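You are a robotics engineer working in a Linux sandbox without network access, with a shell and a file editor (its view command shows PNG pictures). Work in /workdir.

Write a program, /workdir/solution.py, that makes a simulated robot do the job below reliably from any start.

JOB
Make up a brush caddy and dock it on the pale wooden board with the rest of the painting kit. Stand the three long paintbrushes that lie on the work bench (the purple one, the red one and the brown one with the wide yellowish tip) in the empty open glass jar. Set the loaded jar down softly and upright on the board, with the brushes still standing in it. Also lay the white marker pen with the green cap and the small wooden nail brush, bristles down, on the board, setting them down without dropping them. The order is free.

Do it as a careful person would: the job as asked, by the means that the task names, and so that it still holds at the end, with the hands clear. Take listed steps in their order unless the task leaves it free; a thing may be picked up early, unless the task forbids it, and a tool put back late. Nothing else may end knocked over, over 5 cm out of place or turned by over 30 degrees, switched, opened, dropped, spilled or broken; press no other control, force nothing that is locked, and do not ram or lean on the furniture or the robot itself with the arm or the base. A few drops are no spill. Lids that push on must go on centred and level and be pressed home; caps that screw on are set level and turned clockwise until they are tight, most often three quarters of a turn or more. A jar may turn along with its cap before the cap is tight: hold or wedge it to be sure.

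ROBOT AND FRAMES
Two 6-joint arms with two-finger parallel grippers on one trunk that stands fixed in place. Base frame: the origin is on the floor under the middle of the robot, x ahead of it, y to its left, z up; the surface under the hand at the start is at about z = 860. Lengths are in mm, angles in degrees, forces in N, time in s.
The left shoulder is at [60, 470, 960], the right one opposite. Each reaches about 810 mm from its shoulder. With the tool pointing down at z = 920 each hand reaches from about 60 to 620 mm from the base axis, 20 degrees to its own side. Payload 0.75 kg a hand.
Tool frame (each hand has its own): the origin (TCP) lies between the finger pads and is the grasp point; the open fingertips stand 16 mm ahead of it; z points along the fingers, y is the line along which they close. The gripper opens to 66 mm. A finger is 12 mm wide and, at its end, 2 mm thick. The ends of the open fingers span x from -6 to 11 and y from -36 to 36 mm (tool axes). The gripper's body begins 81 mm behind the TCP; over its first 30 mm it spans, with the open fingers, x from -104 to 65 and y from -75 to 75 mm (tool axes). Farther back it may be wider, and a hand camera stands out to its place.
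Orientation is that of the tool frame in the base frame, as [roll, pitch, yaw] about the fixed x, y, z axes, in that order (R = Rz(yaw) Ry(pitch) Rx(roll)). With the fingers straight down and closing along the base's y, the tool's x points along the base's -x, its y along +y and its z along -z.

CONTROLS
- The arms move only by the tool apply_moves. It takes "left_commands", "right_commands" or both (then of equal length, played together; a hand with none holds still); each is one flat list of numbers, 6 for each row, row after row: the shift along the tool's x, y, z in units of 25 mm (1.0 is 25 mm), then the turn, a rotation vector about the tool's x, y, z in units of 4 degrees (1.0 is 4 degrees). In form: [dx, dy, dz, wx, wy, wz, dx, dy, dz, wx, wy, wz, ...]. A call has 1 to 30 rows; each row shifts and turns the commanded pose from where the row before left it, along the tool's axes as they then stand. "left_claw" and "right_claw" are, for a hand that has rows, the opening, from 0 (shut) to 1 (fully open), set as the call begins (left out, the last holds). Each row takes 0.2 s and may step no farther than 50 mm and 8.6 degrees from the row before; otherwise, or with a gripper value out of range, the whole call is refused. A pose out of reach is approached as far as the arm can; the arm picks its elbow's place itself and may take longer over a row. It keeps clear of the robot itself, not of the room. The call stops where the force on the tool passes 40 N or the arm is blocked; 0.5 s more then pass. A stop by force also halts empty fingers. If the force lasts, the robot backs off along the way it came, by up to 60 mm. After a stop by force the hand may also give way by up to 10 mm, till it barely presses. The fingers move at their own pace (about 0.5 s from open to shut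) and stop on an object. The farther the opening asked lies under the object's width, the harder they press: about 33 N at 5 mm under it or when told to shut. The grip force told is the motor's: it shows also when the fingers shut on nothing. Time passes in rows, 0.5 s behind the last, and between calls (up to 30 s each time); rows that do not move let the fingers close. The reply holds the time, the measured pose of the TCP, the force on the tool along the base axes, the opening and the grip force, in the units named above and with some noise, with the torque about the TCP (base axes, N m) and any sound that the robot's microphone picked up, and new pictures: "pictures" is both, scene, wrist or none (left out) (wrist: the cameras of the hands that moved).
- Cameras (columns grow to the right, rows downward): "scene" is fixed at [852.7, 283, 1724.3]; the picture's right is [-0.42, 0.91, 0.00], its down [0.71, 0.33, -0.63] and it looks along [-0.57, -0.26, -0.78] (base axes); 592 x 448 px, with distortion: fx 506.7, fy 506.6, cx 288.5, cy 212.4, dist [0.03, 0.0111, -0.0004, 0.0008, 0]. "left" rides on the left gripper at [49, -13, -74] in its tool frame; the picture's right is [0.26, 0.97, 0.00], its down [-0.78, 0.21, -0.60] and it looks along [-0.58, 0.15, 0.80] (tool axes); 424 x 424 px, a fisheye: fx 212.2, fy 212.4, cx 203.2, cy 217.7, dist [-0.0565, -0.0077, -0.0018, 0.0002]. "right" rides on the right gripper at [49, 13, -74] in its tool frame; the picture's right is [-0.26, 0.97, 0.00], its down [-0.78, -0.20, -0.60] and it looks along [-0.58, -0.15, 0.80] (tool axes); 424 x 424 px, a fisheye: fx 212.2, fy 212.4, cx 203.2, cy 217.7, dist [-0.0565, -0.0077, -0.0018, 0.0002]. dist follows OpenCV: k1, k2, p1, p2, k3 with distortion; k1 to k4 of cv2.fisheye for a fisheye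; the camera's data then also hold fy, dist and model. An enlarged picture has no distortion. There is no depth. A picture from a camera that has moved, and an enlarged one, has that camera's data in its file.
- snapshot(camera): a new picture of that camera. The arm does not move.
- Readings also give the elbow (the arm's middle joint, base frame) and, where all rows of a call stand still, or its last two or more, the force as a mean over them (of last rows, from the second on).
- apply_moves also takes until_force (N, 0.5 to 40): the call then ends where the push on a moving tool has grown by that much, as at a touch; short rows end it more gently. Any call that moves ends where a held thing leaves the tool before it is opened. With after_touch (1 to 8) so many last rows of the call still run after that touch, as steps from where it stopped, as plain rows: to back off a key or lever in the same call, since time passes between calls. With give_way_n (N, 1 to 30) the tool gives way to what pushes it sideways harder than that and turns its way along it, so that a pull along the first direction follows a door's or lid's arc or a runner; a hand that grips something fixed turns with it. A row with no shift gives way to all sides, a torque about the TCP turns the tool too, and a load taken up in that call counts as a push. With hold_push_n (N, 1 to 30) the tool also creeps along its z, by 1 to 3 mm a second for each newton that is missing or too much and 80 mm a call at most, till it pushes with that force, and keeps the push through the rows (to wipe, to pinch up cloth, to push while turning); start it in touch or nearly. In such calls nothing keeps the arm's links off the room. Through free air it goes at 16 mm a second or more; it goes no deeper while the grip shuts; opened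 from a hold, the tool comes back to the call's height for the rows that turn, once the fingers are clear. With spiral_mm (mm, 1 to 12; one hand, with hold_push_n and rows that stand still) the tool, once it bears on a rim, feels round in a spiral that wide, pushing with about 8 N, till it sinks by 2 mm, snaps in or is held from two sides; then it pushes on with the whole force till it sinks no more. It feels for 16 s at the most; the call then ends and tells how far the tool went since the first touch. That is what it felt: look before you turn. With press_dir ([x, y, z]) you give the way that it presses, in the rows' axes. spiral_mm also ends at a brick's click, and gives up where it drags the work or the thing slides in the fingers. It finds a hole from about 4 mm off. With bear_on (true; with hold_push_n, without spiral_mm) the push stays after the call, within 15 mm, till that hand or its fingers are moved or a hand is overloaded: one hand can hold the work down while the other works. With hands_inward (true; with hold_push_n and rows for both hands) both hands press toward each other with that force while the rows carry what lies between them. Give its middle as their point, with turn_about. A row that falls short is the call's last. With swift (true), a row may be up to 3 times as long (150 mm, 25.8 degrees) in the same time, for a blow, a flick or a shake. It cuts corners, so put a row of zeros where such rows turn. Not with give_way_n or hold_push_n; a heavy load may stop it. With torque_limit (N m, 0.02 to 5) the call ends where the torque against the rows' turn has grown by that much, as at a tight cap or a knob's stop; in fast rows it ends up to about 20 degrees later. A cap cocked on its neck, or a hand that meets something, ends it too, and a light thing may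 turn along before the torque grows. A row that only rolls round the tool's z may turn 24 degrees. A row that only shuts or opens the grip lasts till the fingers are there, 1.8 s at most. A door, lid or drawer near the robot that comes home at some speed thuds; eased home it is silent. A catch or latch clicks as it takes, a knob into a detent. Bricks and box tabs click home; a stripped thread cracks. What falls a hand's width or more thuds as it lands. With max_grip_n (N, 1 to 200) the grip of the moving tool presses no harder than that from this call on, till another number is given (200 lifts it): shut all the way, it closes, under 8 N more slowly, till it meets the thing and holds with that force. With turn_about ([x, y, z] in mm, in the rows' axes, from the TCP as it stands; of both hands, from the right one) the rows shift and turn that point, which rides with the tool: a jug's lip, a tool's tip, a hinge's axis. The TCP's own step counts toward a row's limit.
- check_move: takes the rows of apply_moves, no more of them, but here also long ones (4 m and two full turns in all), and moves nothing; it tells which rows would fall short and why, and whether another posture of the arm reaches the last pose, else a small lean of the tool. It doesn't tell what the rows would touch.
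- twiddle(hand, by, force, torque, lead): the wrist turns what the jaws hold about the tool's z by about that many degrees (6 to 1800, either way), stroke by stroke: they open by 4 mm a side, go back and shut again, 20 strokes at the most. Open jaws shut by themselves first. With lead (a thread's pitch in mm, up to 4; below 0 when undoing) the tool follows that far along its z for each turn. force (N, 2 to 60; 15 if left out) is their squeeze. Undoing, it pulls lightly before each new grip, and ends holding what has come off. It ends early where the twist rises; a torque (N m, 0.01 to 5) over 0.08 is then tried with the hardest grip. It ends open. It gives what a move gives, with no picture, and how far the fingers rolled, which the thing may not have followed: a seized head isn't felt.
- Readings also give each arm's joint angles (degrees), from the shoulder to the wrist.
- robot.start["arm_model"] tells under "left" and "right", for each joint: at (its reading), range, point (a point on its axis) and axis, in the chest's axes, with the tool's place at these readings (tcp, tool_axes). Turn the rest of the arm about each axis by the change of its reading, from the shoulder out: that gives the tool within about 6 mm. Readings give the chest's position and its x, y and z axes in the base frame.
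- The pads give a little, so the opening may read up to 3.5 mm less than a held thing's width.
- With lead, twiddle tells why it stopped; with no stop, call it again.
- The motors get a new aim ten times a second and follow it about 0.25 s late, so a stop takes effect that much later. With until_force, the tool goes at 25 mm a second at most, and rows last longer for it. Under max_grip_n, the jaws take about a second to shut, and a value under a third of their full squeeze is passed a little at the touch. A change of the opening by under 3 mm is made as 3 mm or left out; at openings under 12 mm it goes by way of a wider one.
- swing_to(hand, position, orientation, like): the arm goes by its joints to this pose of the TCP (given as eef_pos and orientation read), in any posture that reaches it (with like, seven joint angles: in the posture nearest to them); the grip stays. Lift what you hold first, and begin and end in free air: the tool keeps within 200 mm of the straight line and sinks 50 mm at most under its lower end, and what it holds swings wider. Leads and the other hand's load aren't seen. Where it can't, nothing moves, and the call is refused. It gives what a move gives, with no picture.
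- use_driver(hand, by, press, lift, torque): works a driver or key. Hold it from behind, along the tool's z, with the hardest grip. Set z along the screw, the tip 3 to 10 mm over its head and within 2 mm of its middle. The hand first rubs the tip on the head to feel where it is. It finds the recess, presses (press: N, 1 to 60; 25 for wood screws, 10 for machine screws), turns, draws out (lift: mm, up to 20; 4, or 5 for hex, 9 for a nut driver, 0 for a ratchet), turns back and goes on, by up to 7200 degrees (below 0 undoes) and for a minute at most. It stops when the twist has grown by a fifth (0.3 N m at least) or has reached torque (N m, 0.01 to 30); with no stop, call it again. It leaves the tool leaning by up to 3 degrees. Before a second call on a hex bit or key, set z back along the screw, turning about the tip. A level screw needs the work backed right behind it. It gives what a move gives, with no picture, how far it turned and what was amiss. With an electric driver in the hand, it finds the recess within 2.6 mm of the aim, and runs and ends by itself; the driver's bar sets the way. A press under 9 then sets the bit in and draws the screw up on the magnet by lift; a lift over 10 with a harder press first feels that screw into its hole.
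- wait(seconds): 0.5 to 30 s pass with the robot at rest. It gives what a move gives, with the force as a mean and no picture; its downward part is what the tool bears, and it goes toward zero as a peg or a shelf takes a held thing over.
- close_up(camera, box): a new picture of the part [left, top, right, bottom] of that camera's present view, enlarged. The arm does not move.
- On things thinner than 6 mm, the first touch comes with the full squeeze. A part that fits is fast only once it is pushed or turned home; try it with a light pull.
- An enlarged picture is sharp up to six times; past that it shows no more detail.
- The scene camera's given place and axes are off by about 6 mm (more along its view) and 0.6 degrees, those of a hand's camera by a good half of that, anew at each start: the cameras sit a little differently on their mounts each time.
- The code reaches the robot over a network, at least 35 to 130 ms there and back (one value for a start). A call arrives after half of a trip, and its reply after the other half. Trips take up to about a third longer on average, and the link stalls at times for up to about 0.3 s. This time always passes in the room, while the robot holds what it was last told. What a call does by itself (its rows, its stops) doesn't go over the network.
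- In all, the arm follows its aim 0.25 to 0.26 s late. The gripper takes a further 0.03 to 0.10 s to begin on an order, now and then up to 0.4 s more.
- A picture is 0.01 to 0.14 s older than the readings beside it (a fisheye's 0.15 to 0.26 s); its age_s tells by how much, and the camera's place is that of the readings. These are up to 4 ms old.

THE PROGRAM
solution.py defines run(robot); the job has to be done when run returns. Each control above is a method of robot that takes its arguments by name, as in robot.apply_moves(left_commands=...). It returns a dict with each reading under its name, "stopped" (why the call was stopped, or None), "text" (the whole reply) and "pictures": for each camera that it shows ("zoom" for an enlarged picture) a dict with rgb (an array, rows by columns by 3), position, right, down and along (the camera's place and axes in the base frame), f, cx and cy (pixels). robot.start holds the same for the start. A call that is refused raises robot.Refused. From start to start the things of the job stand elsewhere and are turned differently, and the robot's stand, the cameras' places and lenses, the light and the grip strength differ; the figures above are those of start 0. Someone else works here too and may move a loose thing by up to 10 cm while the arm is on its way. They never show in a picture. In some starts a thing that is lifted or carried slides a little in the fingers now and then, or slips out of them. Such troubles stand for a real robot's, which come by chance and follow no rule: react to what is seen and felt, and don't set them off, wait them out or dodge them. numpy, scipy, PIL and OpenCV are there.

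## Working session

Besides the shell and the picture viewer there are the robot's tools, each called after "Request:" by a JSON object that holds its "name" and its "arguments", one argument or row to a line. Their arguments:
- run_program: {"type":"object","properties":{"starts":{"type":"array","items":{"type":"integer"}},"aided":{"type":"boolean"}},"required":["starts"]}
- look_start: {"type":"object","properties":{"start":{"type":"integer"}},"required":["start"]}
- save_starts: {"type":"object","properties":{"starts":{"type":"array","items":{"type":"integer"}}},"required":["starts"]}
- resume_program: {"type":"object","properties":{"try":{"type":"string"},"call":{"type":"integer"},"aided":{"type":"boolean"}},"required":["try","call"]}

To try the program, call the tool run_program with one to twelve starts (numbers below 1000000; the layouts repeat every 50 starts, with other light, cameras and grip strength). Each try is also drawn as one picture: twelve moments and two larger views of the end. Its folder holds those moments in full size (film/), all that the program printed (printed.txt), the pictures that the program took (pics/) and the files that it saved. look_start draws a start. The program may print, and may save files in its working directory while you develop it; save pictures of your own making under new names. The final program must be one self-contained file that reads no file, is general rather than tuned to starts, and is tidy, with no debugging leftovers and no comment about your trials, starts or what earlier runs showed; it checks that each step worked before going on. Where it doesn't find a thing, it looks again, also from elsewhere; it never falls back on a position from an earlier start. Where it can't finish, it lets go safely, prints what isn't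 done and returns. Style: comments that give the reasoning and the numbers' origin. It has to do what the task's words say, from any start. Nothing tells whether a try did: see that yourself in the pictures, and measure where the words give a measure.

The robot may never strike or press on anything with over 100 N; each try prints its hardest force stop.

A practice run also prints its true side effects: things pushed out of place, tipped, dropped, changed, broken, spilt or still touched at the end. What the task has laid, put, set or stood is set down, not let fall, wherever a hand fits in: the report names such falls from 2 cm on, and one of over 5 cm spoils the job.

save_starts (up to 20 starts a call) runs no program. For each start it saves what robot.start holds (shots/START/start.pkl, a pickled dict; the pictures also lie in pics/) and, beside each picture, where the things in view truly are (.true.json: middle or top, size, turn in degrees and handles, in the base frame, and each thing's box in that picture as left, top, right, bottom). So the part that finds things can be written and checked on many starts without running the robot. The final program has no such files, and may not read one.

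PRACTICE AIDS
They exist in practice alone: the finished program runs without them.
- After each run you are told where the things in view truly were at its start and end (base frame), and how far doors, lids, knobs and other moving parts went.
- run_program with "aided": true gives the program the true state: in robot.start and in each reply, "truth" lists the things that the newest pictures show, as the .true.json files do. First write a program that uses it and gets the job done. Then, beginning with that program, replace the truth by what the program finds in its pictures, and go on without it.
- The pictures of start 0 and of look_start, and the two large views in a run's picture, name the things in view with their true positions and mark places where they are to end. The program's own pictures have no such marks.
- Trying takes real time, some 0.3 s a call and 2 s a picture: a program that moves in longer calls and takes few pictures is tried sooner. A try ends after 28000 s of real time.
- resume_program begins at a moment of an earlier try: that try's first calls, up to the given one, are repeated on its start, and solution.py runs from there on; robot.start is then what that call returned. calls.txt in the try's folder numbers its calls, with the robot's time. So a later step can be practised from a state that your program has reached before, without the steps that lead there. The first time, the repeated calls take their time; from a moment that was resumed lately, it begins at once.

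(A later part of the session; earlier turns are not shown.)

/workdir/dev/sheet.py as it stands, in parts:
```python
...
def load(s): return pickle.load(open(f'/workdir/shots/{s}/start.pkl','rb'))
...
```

View /workdir/view/a.png

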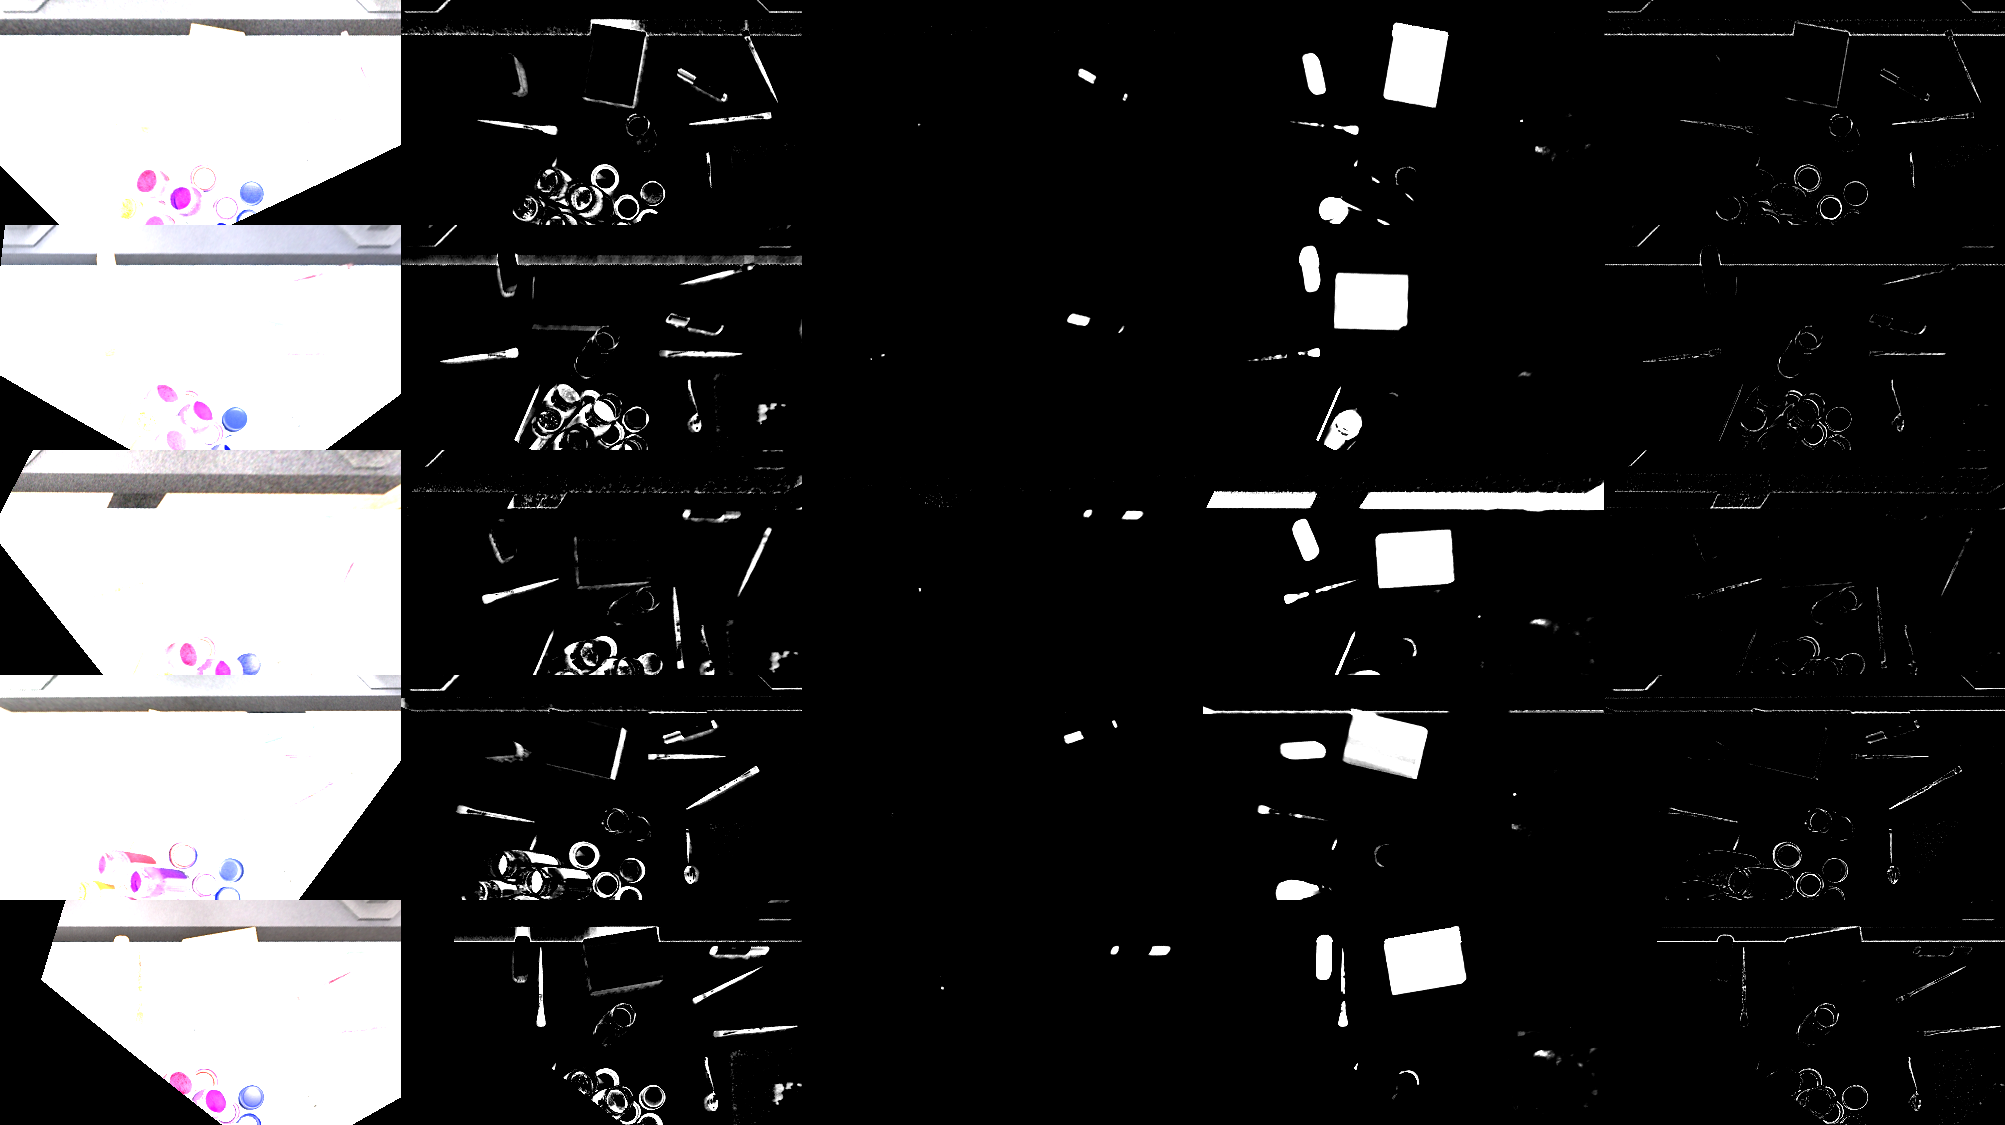

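```bash
cd /workdir && ls && ls dev runs && cat dev/p0_head.py dev/p1_geom.py
```

```text
dev
pics
runs
shots
solution.py
start0
view
dev:
dbg.py
logsheet.py
p0_head.py
p1_geom.py
p2_vision.py
p3_arm.py
probe_arm.py
probe_head.py
probe_phys.py
sheet.py
truepose.py

runs:
003_start0
004_start0
005_start10
006_start15
007_start3
import cv2
import numpy as np
from scipy.optimize import least_squares
from scipy.spatial.transform import Rotation

# ------------------------------------------------------------------ geometry

UP = np.array([0.0, 0.0, 1.0])


def turn(axis, degrees):
    return Rotation.from_rotvec(np.asarray(axis, float) * np.radians(degrees)).as_matrix()


def heading(degrees):
    return np.array([np.cos(np.radians(degrees)), np.sin(np.radians(degrees)), 0.0])


def bearing(v):
    return float(np.degrees(np.arctan2(v[1], v[0])))


def wrap(degrees, period=360.0):
    return (degrees + period / 2) % period - period / 2


def unit(v):
    return v / np.linalg.norm(v)


def at_height(p, z):
    return np.array([p[0], p[1], z], float)


def tool_axes(azimuth, tilt):
    """Fingers down with the tool's x along `azimuth`, then leant by `tilt` toward that side.

    A negative tilt leans the other way, which puts the hand camera underneath."""
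    h, t = heading(azimuth), np.radians(tilt)
    x, z = h * np.cos(t) + UP * np.sin(t), h * np.sin(t) - UP * np.cos(t)
    return np.column_stack([x, np.cross(z, x), z])


# Link lengths and joint ranges as robot.start["arm_model"] gives them.
SHOULDER = {"left": np.array([60.0, 470.0, 960.0]), "right": np.array([60.0, -470.0, 960.0])}
UPPER_ARM, FOREARM, WRIST_TO_TCP, ELBOW_OFFSET = 305.9, 300.0, 199.8, 11.3
JOINT_LOW = np.array([-175, -104, 2, -175, -105, -175.0])
JOINT_HIGH = np.array([175, 70, 178, 175, 126, 175.0])
STRAIGHT_WRIST = np.array([[0, 0, 1], [0, 1, 0], [-1, 0, 0.0]])


def joints_for(side, p, R):
    """Joint angles (elbow up, wrist bent downward) for a tool pose, or None out of reach."""
    w = p - WRIST_TO_TCP * R[:, 2] - SHOULDER[side]
    d = np.linalg.norm(w)
    if not 120 < d < UPPER_ARM + FOREARM:
        return None
    rise = np.degrees(np.arcsin(w[2] / d))
    upper = rise + np.degrees(np.arccos((UPPER_ARM**2 + d**2 - FOREARM**2) / (2 * UPPER_ARM * d)))
    fore = rise - np.degrees(np.arccos((FOREARM**2 + d**2 - UPPER_ARM**2) / (2 * FOREARM * d)))
    M = (turn(UP, bearing(w)) @ turn([0, 1, 0], -fore)).T @ R @ STRAIGHT_WRIST.T
    wrist = np.degrees([np.arctan2(M[1, 0], -M[2, 0]), np.arccos(np.clip(M[0, 0], -1, 1)),
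                        np.arctan2(M[0, 1], M[0, 2])])
    shoulder = 90 - upper - ELBOW_OFFSET
    return np.array([bearing(w), shoulder, 90 - shoulder - fore, *wrist])


def pose_at(side, q):
    """The tool's place and axes at the joint angles q."""
    waist = turn(UP, q[0])
    upper = waist @ turn([0, 1, 0], q[1] + ELBOW_OFFSET - 90)
    fore = waist @ turn([0, 1, 0], q[1] + q[2] - 90)
    R = fore @ turn([1, 0, 0], q[3]) @ turn([0, 1, 0], q[4]) @ turn([1, 0, 0], q[5]) @ STRAIGHT_WRIST
    return SHOULDER[side] + UPPER_ARM * upper[:, 0] + FOREARM * fore[:, 0] + WRIST_TO_TCP * R[:, 2], R


def reachable(side, p, R):
    """Joints for a pose that lies well inside every limit, else None.

    The wrist stays bent by 14 degrees or more: near straight, a small step of the
    tool takes a half turn of the forearm. The elbow stays 15 degrees short of stretched."""
    q = joints_for(side, p, R)
    if q is None or np.any(q < JOINT_LOW + 4) or np.any(q > JOINT_HIGH - 3) or q[4] < 14 or q[2] < 26:
        return None
    return q
```

```bash
cd /workdir && cat dev/p2_vision.py dev/p3_arm.py; cat /tmp/t1.py
```

```text
# -------------------------------------------------------------------- things

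BENCH_Z = 860.0
BOARD_HEIGHT, JAR_HEIGHT, JAR_RADIUS, RIM_RADIUS = 18.0, 86.0, 33.5, 28.0


def rod(*stations):
    """Outline from (distance along the thing, width) pairs."""
    s = np.array(stations, float)
    return np.vstack([s * [1, 0.5], s[::-1] * [1, -0.5]])


def slab(length, width, corner):
    """Outline of a rectangle with rounded corners."""
    a = np.radians(np.concatenate([np.linspace(k, k + 90, 5) for k in (0, 90, 180, 270)]))
    signs = np.repeat([[1, 1], [-1, 1], [-1, -1], [1, -1]], 5, axis=0)
    return signs * [length / 2 - corner, width / 2 - corner] + corner * np.column_stack([np.cos(a), np.sin(a)])


def circle(radius):
    return slab(2 * radius, 2 * radius, radius)


# Shapes in mm, measured in rectified close-ups; +x runs to the bristles or to the cap.
# cue: the map it shows in. level: height of the outline that is matched, above its support.
# grip: where the fingers take it. hue: (R - G, B - G) of a handle, in logs, against the bench.
THINGS = {
    "purple brush": dict(cue="thin", level=5, height=10, grip=20, width=9.5, hue=(0.45, 0.25), outline=rod(
        (-103, 3.5), (-45, 9), (-10, 10), (45, 9.5), (83, 14), (103, 16))),
    "red brush": dict(cue="thin", level=5, height=10, grip=28, width=9.5, hue=(1.2, 0.05), outline=rod(
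        (-97, 2.5), (-45, 7), (0, 9.5), (50, 9), (82, 13), (97, 14))),
    "brown brush": dict(cue="thin", level=5, height=10, grip=16, width=9.5, hue=(0.3, -0.5), outline=rod(
        (-99.5, 3), (-35, 9.5), (30, 9.5), (66, 14), (90, 22), (99.5, 18))),
    "marker": dict(cue="green", level=9, height=18, grip=2, width=18, outline=rod((-67.5, 18), (67.5, 18))),
    "nail brush": dict(cue="wood", level=32, height=34, grip=0, width=36, outline=slab(95, 36, 12)),
    "board": dict(cue="wood", level=BOARD_HEIGHT, height=BOARD_HEIGHT, outline=slab(180, 130, 1)),
    "jar": dict(cue="glass", level=JAR_HEIGHT - 1, height=JAR_HEIGHT, outline=circle(JAR_RADIUS)),
}
BRUSHES = ["purple brush", "red brush", "brown brush"]


class Sighting:
    """Where a thing was seen: `p` is the point of its support under its middle."""

    def __init__(self, name, p, yaw, score):
        self.name, self.p, self.yaw, self.score = name, np.asarray(p, float), float(yaw), float(score)

    def place(self, points):
        """Points of the thing's own frame in the base frame."""
        points = np.atleast_2d(np.asarray(points, float))
        return self.p + points @ turn(UP, self.yaw)[:, :points.shape[1]].T


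# -------------------------------------------------------------------- seeing

def ramp(values, low, high):
    return np.clip((values - low) / (high - low), 0, 1).astype(np.float32)


def disc(pixels):
    size = int(round(pixels)) | 1
    return cv2.getStructuringElement(cv2.MORPH_ELLIPSE, (size, size))


def filled(shape, outlines):
    """Outlines (in pixels) drawn into a 0/1 image."""
    image = np.zeros(shape, np.uint8)
    for outline in outlines:
        cv2.fillPoly(image, [np.round(np.asarray(outline) * 16).astype(np.int32)], 1, shift=4)
    return image


def hull(points):
    return cv2.convexHull(np.asarray(points, np.float32))[:, 0]


class View:
    """A picture with its camera. `hidden` are convex bodies that block the view."""

    def __init__(self, picture, hidden=()):
        self.camera = picture
        self.position = np.asarray(picture["position"], float)
        self.axes = np.column_stack([picture[k] for k in ("right", "down", "along")])
        self.rgb = np.asarray(picture["rgb"], np.float32)
        shape = self.rgb.shape[:2]
        self.clear = 1 - filled(shape, [hull(self.project(body)) for body in hidden])
        if picture.get("model") == "fisheye":
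            # The lens draws a circle as wide as the picture; the corners stay black.
            v, u = np.indices(shape)
            self.clear[np.hypot(u - shape[1] / 2, v - shape[0] / 2) > shape[0] / 2 - 5] = 0
        self.white = np.ones(3, np.float32)
        colours, seen = self.sample(self.grid(np.array([430, 0, BENCH_Z]), (220, 600), 5))
        if seen.sum() > 20:
            # The pale blue bench is the brightest thing in blue; wood is dark there.
            blue = colours[seen][:, 2]
            low, high = np.percentile(blue, [65, 95])
            self.white = np.median(colours[seen][(blue >= low) & (blue <= high)], axis=0)

    def project(self, points):
        c = self.camera
        x, y, z = np.moveaxis((np.asarray(points, float) - self.position) @ self.axes, -1, 0)
        if c.get("model") == "fisheye":
            k, r = c["dist"], np.hypot(x, y) + 1e-9
            t = np.minimum(np.arctan2(r, z), 1.5)
            scale = t * (1 + k[0] * t**2 + k[1] * t**4 + k[2] * t**6 + k[3] * t**8) / r
            x, y = x * scale, y * scale
        else:
            x, y = x / np.maximum(z, 1), y / np.maximum(z, 1)
            if c.get("dist") is not None:
                k, r2 = c["dist"], np.minimum(x * x + y * y, 2)
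                scale = 1 + k[0] * r2 + k[1] * r2**2 + k[4] * r2**3
                x, y = (x * scale + 2 * k[2] * x * y + k[3] * (r2 + 2 * x * x),
                        y * scale + k[2] * (r2 + 2 * y * y) + 2 * k[3] * x * y)
        return np.stack([c["cx"] + c["f"] * x, c["cy"] + c.get("fy", c["f"]) * y], -1)

    @staticmethod
    def grid(centre, half, mm, axes=np.eye(3)):
        """Points of a plane about `centre`: columns along axes[:, 0], rows along axes[:, 1]."""
        nu, nv = (int(round(h / mm)) for h in half)
        v, u = np.mgrid[-nv:nv + 1, -nu:nu + 1] * float(mm)
        return centre + u[..., None] * axes[:, 0] + v[..., None] * axes[:, 1]

    def sample(self, points, mm=0.0):
        """Colours (1 is the bench's) at a grid of points, and which of the points are in sight."""
        at = np.clip(self.project(points), -5, 2000).astype(np.float32)
        rgb = self.rgb
        middle = points[points.shape[0] // 2, points.shape[1] // 2]
        pixels = mm * self.camera["f"] / np.linalg.norm(middle - self.position)
        if pixels > 1.5:                # a coarse grid would skip thin lines
            rgb = cv2.GaussianBlur(rgb, (0, 0), 0.35 * pixels)
        colours = cv2.remap(rgb, at[..., 0], at[..., 1], cv2.INTER_LINEAR, borderMode=cv2.BORDER_REPLICATE)
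        seen = cv2.remap(self.clear, at[..., 0], at[..., 1], cv2.INTER_NEAREST) > 0
        return (colours + 4) / (self.white + 4), seen

    def cast(self, points, z):
        """Where the camera's rays through the points meet the level z."""
        rays = np.asarray(points, float) - self.position
        return self.position + rays * ((z - self.position[2]) / rays[..., 2:])


def against_surroundings(colours, pixels):
    """Colours relative to what lies around them: only features narrower than `pixels` remain."""
    smooth = cv2.GaussianBlur(colours, (0, 0), 0.8)
    box = np.ones((int(pixels) | 1,) * 2, np.uint8)
    return colours / cv2.morphologyEx(smooth, cv2.MORPH_CLOSE, box)


def cue_map(cue, colours, mm):
    """How much each point of a rectified picture looks like a kind of thing, 0 to 1."""
    r, g, b = np.moveaxis(np.log(colours), -1, 0)
    if cue == "thin":       # handles keep under half of the light in some channel, shadows over 0.75
        return ramp(against_surroundings(colours, 28 / mm).min(-1), 0.8, 0.5)
    if cue == "green":
        return ramp(g - np.maximum(r, b), 0.06, 0.22)
    if cue == "wood":       # yellow-brown, and brighter than the floor boards
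        return ramp(r - b, 0.12, 0.3) * ramp(g - b, 0.05, 0.15) * ramp(r, -0.6, -0.35)
    # Glass shows as fine dark lines of little colour.
    lines = ramp(against_surroundings(colours, 7 / mm).mean(-1), 0.9, 0.6)
    return lines - ramp(colours.max(-1) / colours.min(-1), 2.0, 3.0)


def stencil(view, name, near, yaw, mm):
    """Weights that sum to 1 over the thing's image and to -1 over a band around it.

    The image lies in the plane of the thing's top, so its lower parts shift along the rays."""
    thing = THINGS[name]
    level = near[2] + thing["level"]
    half = int((np.abs(thing["outline"]).max() * 1.25 + 1.3 * thing["level"] + 12) / mm)
    shape = (2 * half + 1,) * 2
    pose = Sighting(name, near, yaw, 0)

    def image(outline, height):
        return (view.cast(pose.place(outline) + UP * height, level) - near)[:, :2] / mm + half

    def solid(*layers):
        return filled(shape, [hull(np.vstack([image(*layer) for layer in layers]))])

    if thing["cue"] == "thin":
        body = filled(shape, [image(thing["outline"], thing["level"])])
        parts = [body]
    elif name == "marker":  # the green cap and the green plug count alike
        body = filled(shape, [image(thing["outline"], thing["level"])])
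        parts = [filled(shape, [image(rod((a, 17), (b, 17)), thing["level"])]) for a, b in ((22, 67), (-67, -57))]
    elif name == "jar":
        body = (solid((circle(RIM_RADIUS), JAR_HEIGHT), (circle(RIM_RADIUS), 70))
                | solid((circle(RIM_RADIUS), 72), (circle(JAR_RADIUS), 60), (circle(JAR_RADIUS - 1), 3)))
        mouth = solid((circle(RIM_RADIUS - 5), JAR_HEIGHT))
        parts = [solid((circle(RIM_RADIUS), JAR_HEIGHT)) & ~mouth] * 3 + [body]
    else:                   # the nail brush's wood ends 14 mm above the bench, where its bristles begin
        body = solid((thing["outline"], thing["level"]), (thing["outline"], 16 if name == "nail brush" else 0))
        parts = [body & ~cv2.erode(body, disc(24 / mm))]
    inside = sum(part / max(part.sum(), 1) for part in parts) / len(parts)
    band = cv2.dilate(body, disc(14 / mm)) & (inside == 0) & (True if name == "marker" else body == 0)
    weights = (inside - band / max(band.sum(), 1)).astype(np.float32)
    rows, columns = np.nonzero(weights)
    dv, du = np.abs(rows - half).max(), np.abs(columns - half).max()
    return weights[half - dv:half + dv + 1, half - du:half + du + 1]


def correlate(cue, seen, weights, reach):
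    """Match scores over shifts of up to `reach` pixels: mean cue inside less mean cue in the band.

    Points out of sight don't count, but a thing that is mostly hidden scores less."""
    v, u = ((np.array(cue.shape) - weights.shape) // 2 - reach[::-1])
    window = np.s_[v:cue.shape[0] - v, u:cue.shape[1] - u]
    if seen[window].all():
        return cv2.matchTemplate(cue[window], weights, cv2.TM_CCORR)
    known = seen[window].astype(np.float32)
    means = []
    for part in (np.maximum(weights, 0), np.maximum(-weights, 0)):
        share = cv2.matchTemplate(known, part, cv2.TM_CCORR)
        means.append(cv2.matchTemplate(cue[window] * known, part, cv2.TM_CCORR) / np.maximum(share, 0.6))
    return means[0] - means[1]


def scan(view, name, near, reach, yaws, mm, count=1):
    """The best matches of a thing within `reach` (x, y in mm) of `near`, at the given yaws."""
    thing = THINGS[name]
    stencils = [stencil(view, name, near, yaw, mm) for yaw in yaws]
    reach = np.round(np.broadcast_to(reach, 2) / mm).astype(int)
    half = (reach + np.max([s.shape[::-1] for s in stencils], axis=0) // 2) * mm
    colours, seen = view.sample(view.grid(near + UP * thing["level"], half, mm), mm)
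    cue = cue_map(thing["cue"], colours, mm)
    scores = np.array([correlate(cue, seen, weights, reach) for weights in stencils])
    best, which = scores.max(0), scores.argmax(0)
    found = []
    for _ in range(count):
        v, u = np.unravel_index(best.argmax(), best.shape)
        found.append(Sighting(name, near + np.array([u - reach[0], v - reach[1], 0]) * mm,
                              yaws[which[v, u]], best[v, u]))
        # Rule out this match, and the same streak matched farther along itself.
        gone = found[-1].place(rod((-90, 22), (90, 22)) if thing["cue"] == "thin" else circle(30))
        best[filled(best.shape, [(gone - near)[:, :2] / mm + reach]) > 0] = -1
    return found


def handle_hue(view, sighting):
    """(R - G, B - G) in logs along the middle of a brush's handle."""
    points = sighting.place([(u, v, 5) for u in range(-70, 5, 2) for v in (-1.5, 0, 1.5)])
    colours, seen = view.sample(points[None])
    if seen.sum() < 10:
        return np.zeros(2)
    r, g, b = np.log(colours[seen].mean(0))
    return np.array([r - g, b - g])

# ---------------------------------------------------------------------- arms

class Trouble(Exception):
    """A step did not work; whoever catches this looks again and retries."""


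# Friction holds each joint this many degrees short of its command, on the side it
# comes from (half the gap between the two ways of reaching one pose).
JOINT_LAG = np.array([0.18, 1.0, 0.55, 0.2, 0.3, 0.2])
FULL_GAP = 66.0


class Arm:
    """One arm, moved to poses in the base frame with its joints' lag made up for."""

    def __init__(self, robot, side):
        self.robot, self.side = robot, side
        self.lag = np.zeros(6)          # command minus reading, joint by joint
        self.read(robot.start)

    def read(self, reply):
        self.reply = reply
        self.p = np.array(reply[self.side + "_eef_pos"], float)
        self.R = Rotation.from_euler("xyz", reply[self.side + "_orientation"], degrees=True).as_matrix()
        self.gap = reply[self.side + "_finger_gap"]
        self.q = joints_for(self.side, self.p, self.R)

    def send(self, rows, gap=None, look=None, **options):
        if gap is not None:
            options[self.side + "_claw"] = float(np.clip(gap / FULL_GAP, 0, 1))
        if look:
            options["pictures"] = look
        options[self.side + "_commands"] = [float(v) for row in rows for v in row]
        self.read(self.robot.apply_moves(**options))

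    def route(self, start, p, R, step):
        """Joint angles along a straight line of the TCP; None if part of it is out of reach.

        A wide turn follows the wrist's own joints, which keeps them off their limits."""
        p0, R0 = pose_at(self.side, start)
        end = joints_for(self.side, p, R)
        if end is None:
            return None
        swing = Rotation.from_matrix(R0.T @ R).as_rotvec()
        wide = np.linalg.norm(swing) > 0.4 or abs(end[3] + end[5] - start[3] - start[5]) > 90
        if wide:
            axes = [pose_at(self.side, start + (end - start) * t)[1] for t in np.linspace(0, 1, 9)]
            arc = 8 * max(Rotation.from_matrix(a.T @ b).magnitude() for a, b in zip(axes, axes[1:]))
        else:
            arc = np.linalg.norm(swing)
        # 6.5 of the 8.6 degrees that a row may turn: the rest is for the lag's share.
        count = int(max(1, np.ceil(np.linalg.norm(p - p0) / step), np.ceil(np.degrees(arc) / 6.5)))
        path = []
        for t in np.arange(1, count + 1) / count:
            Rt = (pose_at(self.side, start + (end - start) * t)[1] if wide
                  else R0 @ Rotation.from_rotvec(swing * t).as_matrix())
            q = joints_for(self.side, p0 + (p - p0) * t, Rt)
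            if q is None or np.any(q < JOINT_LOW) or np.any(q > JOINT_HIGH):
                return None
            path.append(q)
        return path

    def follow(self, path, gap=None, look=None, **options):
        """Run through joint angles, each commanded beyond its aim by the joint's lag."""
        start, before, lag = self.q, self.q, self.lag
        p0, R0 = pose_at(self.side, self.q + lag)
        rows = []
        for q in path:
            # A joint that is to move by 0.1 degree or more needs its whole lag ahead of it.
            weight = np.minimum(np.abs(q - before) / 0.1, 1)
            lag = lag * (1 - weight) + JOINT_LAG * np.sign(q - before) * weight
            p1, R1 = pose_at(self.side, q + lag)
            swing = np.degrees(Rotation.from_matrix(R0.T @ R1).as_rotvec())
            parts = int(np.ceil(max(np.linalg.norm(p1 - p0) / 49, np.linalg.norm(swing) / 8.5, 1e-3)))
            for _ in range(parts):
                rows.append(np.concatenate([R0.T @ (p1 - p0) / parts / 25, swing / parts / 4]))
                R0 = R0 @ Rotation.from_rotvec(np.radians(swing) / parts).as_matrix()
            p0, before = p1, q
        if look:
            rows.append(np.zeros(6))    # a hand camera's picture is up to 0.26 s old
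        for first in range(0, len(rows), 30):
            self.send(rows[first:first + 30], gap, look if first + 30 >= len(rows) else None, **options)
            if self.reply["stopped"]:
                self.lag = np.zeros(6)  # a stop takes the command back to where the tool got
                return False
        # A joint that has just travelled sits at the edge of its friction band.
        travelled = np.abs(self.q - start) > 1.5
        self.lag = np.where(travelled, lag, np.clip(path[-1] + lag - self.q, -JOINT_LAG, JOINT_LAG))
        return True

    def go(self, p, R=None, step=35, within=None, **options):
        """Move straight to a pose; with `within`, correct till the reading is that near (mm)."""
        R = self.R if R is None else R
        for _ in range(4):
            path = self.route(self.q, np.asarray(p, float), R, step)
            if path is None:
                raise Trouble("the %s hand cannot get to %s" % (self.side, np.round(p)))
            if not self.follow(path, **options):
                return False
            if within is None or np.linalg.norm(self.p - p) < within:
                break
        return True

    def grip(self, gap, rows=3, **options):
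        self.send([np.zeros(6)] * rows, gap, **options)

import pickle,json,time,sys
exec(''.join(open('/workdir/dev/'+f).read() for f in['p0_head.py','p1_geom.py','p2_vision.py']))
np.set_printoptions(precision=2,suppress=True,linewidth=200)
TN={'purple brush':'purple flat brush','red brush':'red flat brush','brown brush':'wide bristle brush','marker':'marker pen','nail brush':'nail brush','board':'birch painting panel','jar':'open empty jar'}
rows=[]
for s in [0,10,13,14,16]:
    d=pickle.load(open(f'/workdir/shots/{s}/start.pkl','rb'))
    v=View(d['pictures']['scene'])
    col,seen=v.sample(v.grid(np.array([430,0,865.]),(280,500),2.5))
    ims=[np.clip(col[:,:,::-1]*200,0,255).astype(np.uint8)]+[cv2.cvtColor((np.clip(cue_map(c,col,2.5),0,1)*255).astype(np.uint8),cv2.COLOR_GRAY2BGR) for c in('thin','green','wood','glass')]
    rows.append(np.hstack([(i*seen[...,None]).transpose(1,0,2) for i in ims]))
cv2.imwrite('/workdir/view/a.png',np.vstack(rows))
```

```bash
cd /workdir && cat dev/dbg.py dev/probe_phys.py dev/logsheet.py dev/sheet.py dev/truepose.py
```

```text
import pickle
LOG=[]
TAG=['']
class Logged:
    def __init__(s,robot): s._r=robot; s.start=robot.start; s.Refused=robot.Refused; LOG.append(('start',robot.start))
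    def __getattr__(s,n):
        f=getattr(s._r,n)
        def g(**k):
            r=f(**k); r['call']=(n,k); LOG.append((TAG[0],r)); return r
        return g
def save(): pickle.dump(LOG,open('log.pkl','wb'))
def truth(r): return {t['name']:t for t in r['truth']}
def zoom(robot,P,w,tag):
    c=robot.start['pictures']['scene']; d=np.array(P)-c['position']
    u,v=c['cx']+c['f']*(d@c['right'])/(d@c['along']),c['cy']+c['f']*(d@c['down'])/(d@c['along'])
    TAG[0]=tag
    return robot.close_up(camera='scene',box=[max(0,int(u-w)),max(0,int(v-w*.75)),min(592,int(u+w)),min(448,int(v+w*.75))])
def show(r,n):
    t=truth(r).get(n); print('   ',n,t and (t['centre'],t['yaw'],t['tilt'],t['foot_top_z'])); return t
def mv(a,p,R=None,tag='',**k):
    TAG[0]=tag; n=len(LOG); R=a.R if R is None else R; p=np.array(p,float); ok=a.go(p,R,**k)
    print(len(LOG)-1,tag,a.side[0],'calls',len(LOG)-n,'p',p.round(0),'err',(a.p-p).round(1),'q',a.q.round(0),'gap',a.gap,'' if ok else 'STOP')
    return a.reply
SHAPE=True
def run(robot):
    try: job(Logged(robot))
    finally: save()
def job(robot):
    np.set_printoptions(suppress=True,linewidth=200)
    A={s:Arm(robot,s) for s in('left','right')}
    park={'left':[240,450,1100],'right':[240,-450,1100]}
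    for s in A: mv(A[s],park[s],tool_axes(180,0))
    c=robot.start['pictures']['scene']
    if SHAPE:
        a=A['left']
        P=np.array([400,150,1000.]); v=unit(P-c['position']); s=unit(np.cross(v,UP)); u=np.cross(s,v)
        for name,R in [('x',np.column_stack([v,np.cross(-u,v),-u])),('y',np.column_stack([s,np.cross(-u,s),-u])),('y',np.column_stack([-s,np.cross(-u,-s),-u]))]:
            try:
                mv(a,P,R,within=1); zoom(robot,P-R[:,2]*70,110,name)
            except Trouble as e: print(e)
        mv(a,park['left'],tool_axes(180,0))
    def fresh():
        TAG[0]='map'; return truth(robot.snapshot(camera='scene'))
    def jar_now():
        j=at_height(fresh()['open empty jar']['centre'],860); zoom(robot,j+UP*70,70,'jarref'); return j
    for n,s,half,grip,off in[('purple flat brush','left',103,22,0),('red flat brush','left',97,28,8),('wide bristle brush','right',99.5,15,-8)]:
        a=A[s]
        for k in range(2):
            t=fresh()[n]; e=heading(t['yaw']); g=np.array(t['centre'])+e*grip
            for tilt in(20,10,0,-10):
                R=tool_axes(t['yaw']+180,tilt); p=g-R[:,2]*12
                if reachable(s,p+UP*70,R) is not None: break
            mv(a,p+UP*70,R,tag='hover',look='wrist',gap=36)
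        mv(a,p+UP*20,R,tag='hover',look='wrist',within=2)
        mv(a,p-UP*15,R,tag='touch',until_force=6,step=5)
        TAG[0]='open';a.grip(36,1,look='wrist'); TAG[0]='shut'; a.grip(0,4)
        r=mv(a,a.p+UP*60,tag='lift',look='wrist'); show(r,n)
        jar=jar_now(); L=half+grip; mouth=jar+UP*86
        az=bearing(jar-SHOULDER[s])*0.4
        def holding(tip,lean):
            R=tool_axes(az+180,-(90-tilt-lean)); ax=UP*np.cos(np.radians(lean))+heading(az)*np.sin(np.radians(lean))
            return tip+ax*L-R[:,2]*12,R,ax
        mv(a,a.p*[.3,1,0]+[210,0,1060],tool_axes(bearing(R[:,0]),0),tag='up')
        p,R,ax=holding(mouth+UP*25,5)
        r=mv(a,p,R,tag='above',look='both',within=3); t=show(r,n)
        zoom(robot,jar+UP*70,70,'tipzoom')
        j2=at_height(truth(r)['open empty jar']['centre'],860); 
        tl=np.radians(t['tilt']); tip=np.array(t['centre'])-half*(heading(t['yaw'])*np.cos(tl)+UP*np.sin(tl))
        d=mouth+UP*25-tip+(a.p-p); print('tip error',d.round(1),'jar moved',j2-jar); d=d+j2-jar
        side=heading(az+90)*off
        p,R,ax=holding(mouth+UP*10+d+side,5); mv(a,p,R,tag='above',within=2)
        p,R,ax=holding(mouth-UP*30+d+side-heading(az)*3,12); r=mv(a,p,R,tag='in',step=10,look='both'); show(r,n)
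        p,R,ax=holding(jar+UP*12+d+side-heading(az)*17,20); r=mv(a,p,R,tag='in',step=10,look='both'); show(r,n)
        mv(a,p-UP*16,R,tag='bottom',step=4,until_force=5)
        TAG[0]='bottom'; a.grip(0,1,look='both'); show(a.reply,n); show(a.reply,'open empty jar')
        TAG[0]='open'; a.grip(24,4,look='both'); show(a.reply,n)
        r=mv(a,a.p-R[:,2]*70,tag='away',step=15,look='both')
        for m in('purple flat brush','red flat brush','wide bristle brush','open empty jar'): show(r,m)
        zoom(robot,mouth+UP*20,80,'after')
        mv(a,park[s],tool_axes(180,0),tag='park',gap=66)
    a=A['left']; jar=jar_now(); az=bearing(jar-SHOULDER['left'])+22
    R=tool_axes(az+180,-45)
    for back,up in ((110,40),(70,10),(45,0),(25,0)):
        r=mv(a,jar+UP*(79+up)-R[:,2]*back-heading(az)*5,R,tag='jarview',look='both',within=2)
        TAG[0]='jarwz'; robot.close_up(camera='left',box=[90,30,320,260]); zoom(robot,jar+UP*70,70,'jarhand')
        jar=at_height(truth(r)['open empty jar']['centre'],860)
    r=mv(a,jar+UP*79-heading(az)*5,R,tag='jarat',look='both',step=8); show(r,'open empty jar');zoom(robot,jar+UP*70,70,'jarhand')
    TAG[0]='shut'; a.grip(0,4,look='both'); print(a.gap); show(a.reply,'open empty jar')
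    r=mv(a,a.p+UP*32,R,tag='lift',look='both',step=8); show(r,'open empty jar')
    b=np.array(fresh()['birch painting panel']['centre']); R2=tool_axes(bearing(b-SHOULDER['left'])+22+180,-45)
    r=mv(a,at_height(b,a.p[2]),R2,tag='carry',look='both',step=12); show(r,'open empty jar')
    mv(a,a.p-UP*30,R2,tag='down',step=4,until_force=5)
    TAG[0]='down'; a.grip(0,1,look='both'); show(a.reply,'open empty jar')
    TAG[0]='open'; a.grip(66,4); r=mv(a,a.p-R2[:,2]*70,tag='away',step=12,look='both'); show(r,'open empty jar')
    mv(a,park['left'],tool_axes(180,0),tag='park',look='scene');zoom(robot,b+UP*70,90,'end')
import pickle,sys,numpy as np,cv2
run,cam,cols=sys.argv[1],sys.argv[2].split(','),int(sys.argv[3])
L=pickle.load(open(f'/workdir/runs/{run}/log.pkl','rb'))
ims=[]
for i,(t,r) in enumerate(L):
    for c in cam:
        if c in r.get('pictures',{}) and (len(sys.argv)<5 or str(i) in sys.argv[4:] or t in sys.argv[4:]):
            im=r['pictures'][c]['rgb'][:,:,::-1].copy(); im=cv2.resize(im,(int(im.shape[1]*424/im.shape[0]),424),interpolation=cv2.INTER_AREA)
            cv2.putText(im,f'{i} {t}',(3,15),0,0.55,(0,255,255),1); ims.append(im)
w=max(i.shape[1] for i in ims); ims=[np.pad(i,((0,0),(0,w-i.shape[1]),(0,0))) for i in ims]
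while len(ims)%cols: ims.append(ims[0]*0)
cv2.imwrite('/workdir/view/a.png',np.vstack([np.hstack(ims[i:i+cols]) for i in range(0,len(ims),cols)]))
import pickle,sys,numpy as np,cv2
def load(s): return pickle.load(open(f'/workdir/shots/{s}/start.pkl','rb'))
if __name__=='__main__':
    ss=[int(a) for a in sys.argv[3:]]
    ims=[]
    for s in ss:
        im=load(s)['pictures'][sys.argv[2]]['rgb'][:,:,::-1].copy()
        cv2.putText(im,str(s),(5,20),0,0.7,(0,255,255),2); ims.append(im)
    while len(ims)%3: ims.append(ims[0]*0)
    cv2.imwrite(sys.argv[1],np.vstack([np.hstack(ims[i:i+3]) for i in range(0,len(ims),3)]))
"""dev only: camera pose from the true boxes"""
import numpy as np, json, pickle, itertools
from scipy.spatial.transform import Rotation as Rot
from scipy.optimize import least_squares
def axes(c): return np.stack([c['right'],c['down'],c['along']],1)
def proj(c,P,pos=None,A=None):
    pos=c['position'] if pos is None else pos; A=axes(c) if A is None else A
    d=(np.asarray(P,float)-pos)@A
    x,y,z=d[...,0],d[...,1],d[...,2]
    m=c.get('model')
    if m=='fisheye':
        r=np.hypot(x,y)+1e-9; t=np.arctan2(r,z); k=c['dist']; t2=t*t
        s=t*(1+t2*(k[0]+t2*(k[1]+t2*(k[2]+t2*k[3]))))/r; x,y=x*s,y*s
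    else:
        x,y=x/z,y/z
        if m=='radial':
            k=c['dist'];r2=x*x+y*y;s=1+r2*(k[0]+r2*(k[1]+r2*k[4]))
            x,y=x*s+2*k[2]*x*y+k[3]*(r2+2*x*x),y*s+k[2]*(r2+2*y*y)+2*k[3]*x*y
    return np.stack([c['cx']+c['f']*x,c['cy']+c.get('fy',c['f'])*y],-1)
def corners(t):
    R=Rot.from_euler('z',t['yaw'],degrees=True).as_matrix()
    return np.array(t['centre'])+(np.array(list(itertools.product([-.5,.5],repeat=3)))*t['size'])@R.T
def fit(c,things,verbose=False):
    th=[t for t in things if 'size' in t and t.get('tilt',0) in(0,1,180) and 'box' in t]
    A0=axes(c)
    if c.get('model')=='fisheye':
        th=[t for t in th if (((corners(t)-c['position'])@A0[:,2])/np.linalg.norm(corners(t)-c['position'],axis=1)).min()>0.3]
    if len(th)<2: return None
    C=np.array([corners(t) for t in th]); B=np.array([t['box'] for t in th])
    def res(x):
        u=proj(c,C,c['position']+x[:3],Rot.from_rotvec(x[3:]/100).as_matrix()@A0)
        return (np.concatenate([u.min(1),u.max(1)],1)-B+np.array([-.5,-.5,.5,.5])*PAD+OFF).ravel()
    s=least_squares(res,np.zeros(6),loss='soft_l1',f_scale=0.7)
    if verbose:
        for t,r in zip(th,s.fun.reshape(-1,4)): print(t['name'],t['box'],r.round(1))
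    return s.x[:3],s.x[3:]/100,np.median(np.abs(s.fun)),len(th)
PAD=0;OFF=0
if __name__=='__main__':
    np.set_printoptions(precision=1,suppress=True)
    for s in range(0,14):
        d=pickle.load(open(f'/workdir/shots/{s}/start.pkl','rb'))
        for cam in ['scene','left','right']:
            th=json.load(open(f'/workdir/shots/{s}/pics/000_{cam}.true.json'))['things']
            c=d['pictures'][cam]
            f=fit(c,th,s==1 and cam!='right')
            if f is None: continue
            o=''
            if cam!='scene':
                tcp=np.array(d[cam+'_eef_pos']); o=f[0]+Rot.from_rotvec(f[1]).apply(tcp-c['position'])-(tcp-c['position'])
            print(s,cam,f[0],np.degrees(f[1]),round(f[2],2),f[3],o)
```

```bash
cd /workdir && python dev/sheet.py view/a.png scene 0 3 10 13 14 16 && python - <<'E'
import json
for t in json.load(open('/workdir/shots/3/pics/000_scene.true.json'))['things']: print(t)
E
```

```text
{'name': 'purple flat brush', 'centre': [428.0, 297.0, 865.0], 'size': [206.0, 16.0, 10.0], 'yaw': -73.0, 'tilt': 1, 'foot_top_z': [859.0, 871.0], 'box': [395, 367, 527, 378]}
{'name': 'open empty jar', 'centre': [506.0, 41.0, 903.0], 'size': [67.0, 67.0, 86.0], 'yaw': -176.0, 'tilt': 0, 'foot_top_z': [860.0, 946.0], 'box': [272, 328, 315, 392]}
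{'name': 'red flat brush', 'centre': [344.0, 257.0, 865.0], 'size': [194.0, 14.0, 9.0], 'yaw': 94.0, 'tilt': 0, 'foot_top_z': [860.0, 870.0], 'box': [383, 313, 500, 339]}
{'name': 'wide bristle brush', 'centre': [469.0, -331.0, 865.0], 'size': [199.0, 22.0, 10.0], 'yaw': 96.0, 'tilt': 0, 'foot_top_z': [859.0, 871.0], 'box': [47, 292, 154, 315]}
{'name': 'birch painting panel', 'centre': [315.0, -20.0, 869.0], 'size': [180.0, 130.0, 18.0], 'yaw': 103.0, 'tilt': 0, 'foot_top_z': [860.0, 878.0], 'box': [238, 245, 339, 308]}
{'name': 'marker pen', 'centre': [271.0, 175.0, 869.0], 'size': [135.0, 20.0, 18.0], 'yaw': -71.0, 'tilt': 0, 'foot_top_z': [860.0, 878.0], 'box': [361, 276, 437, 287]}
{'name': 'nail brush', 'centre': [323.0, -244.0, 877.0], 'size': [95.0, 36.0, 34.0], 'yaw': -139.0, 'tilt': 0, 'foot_top_z': [860.0, 894.0], 'box': [163, 228, 193, 271]}
{'name': 'red-stained jar lid', 'centre': [597.0, -37.0, 865.0], 'size': [70.0, 69.0, 10.0], 'yaw': 90.0, 'tilt': 180, 'foot_top_z': [860.0, 870.0], 'box': [205, 388, 249, 434]}
{'name': 'red pigment jar', 'centre': [632.0, -133.0, 917.0], 'size': [83.0, 83.0, 115.0], 'yaw': -90.0, 'tilt': 0, 'foot_top_z': [860.0, 975.0], 'box': [120, 356, 181, 442]}
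```

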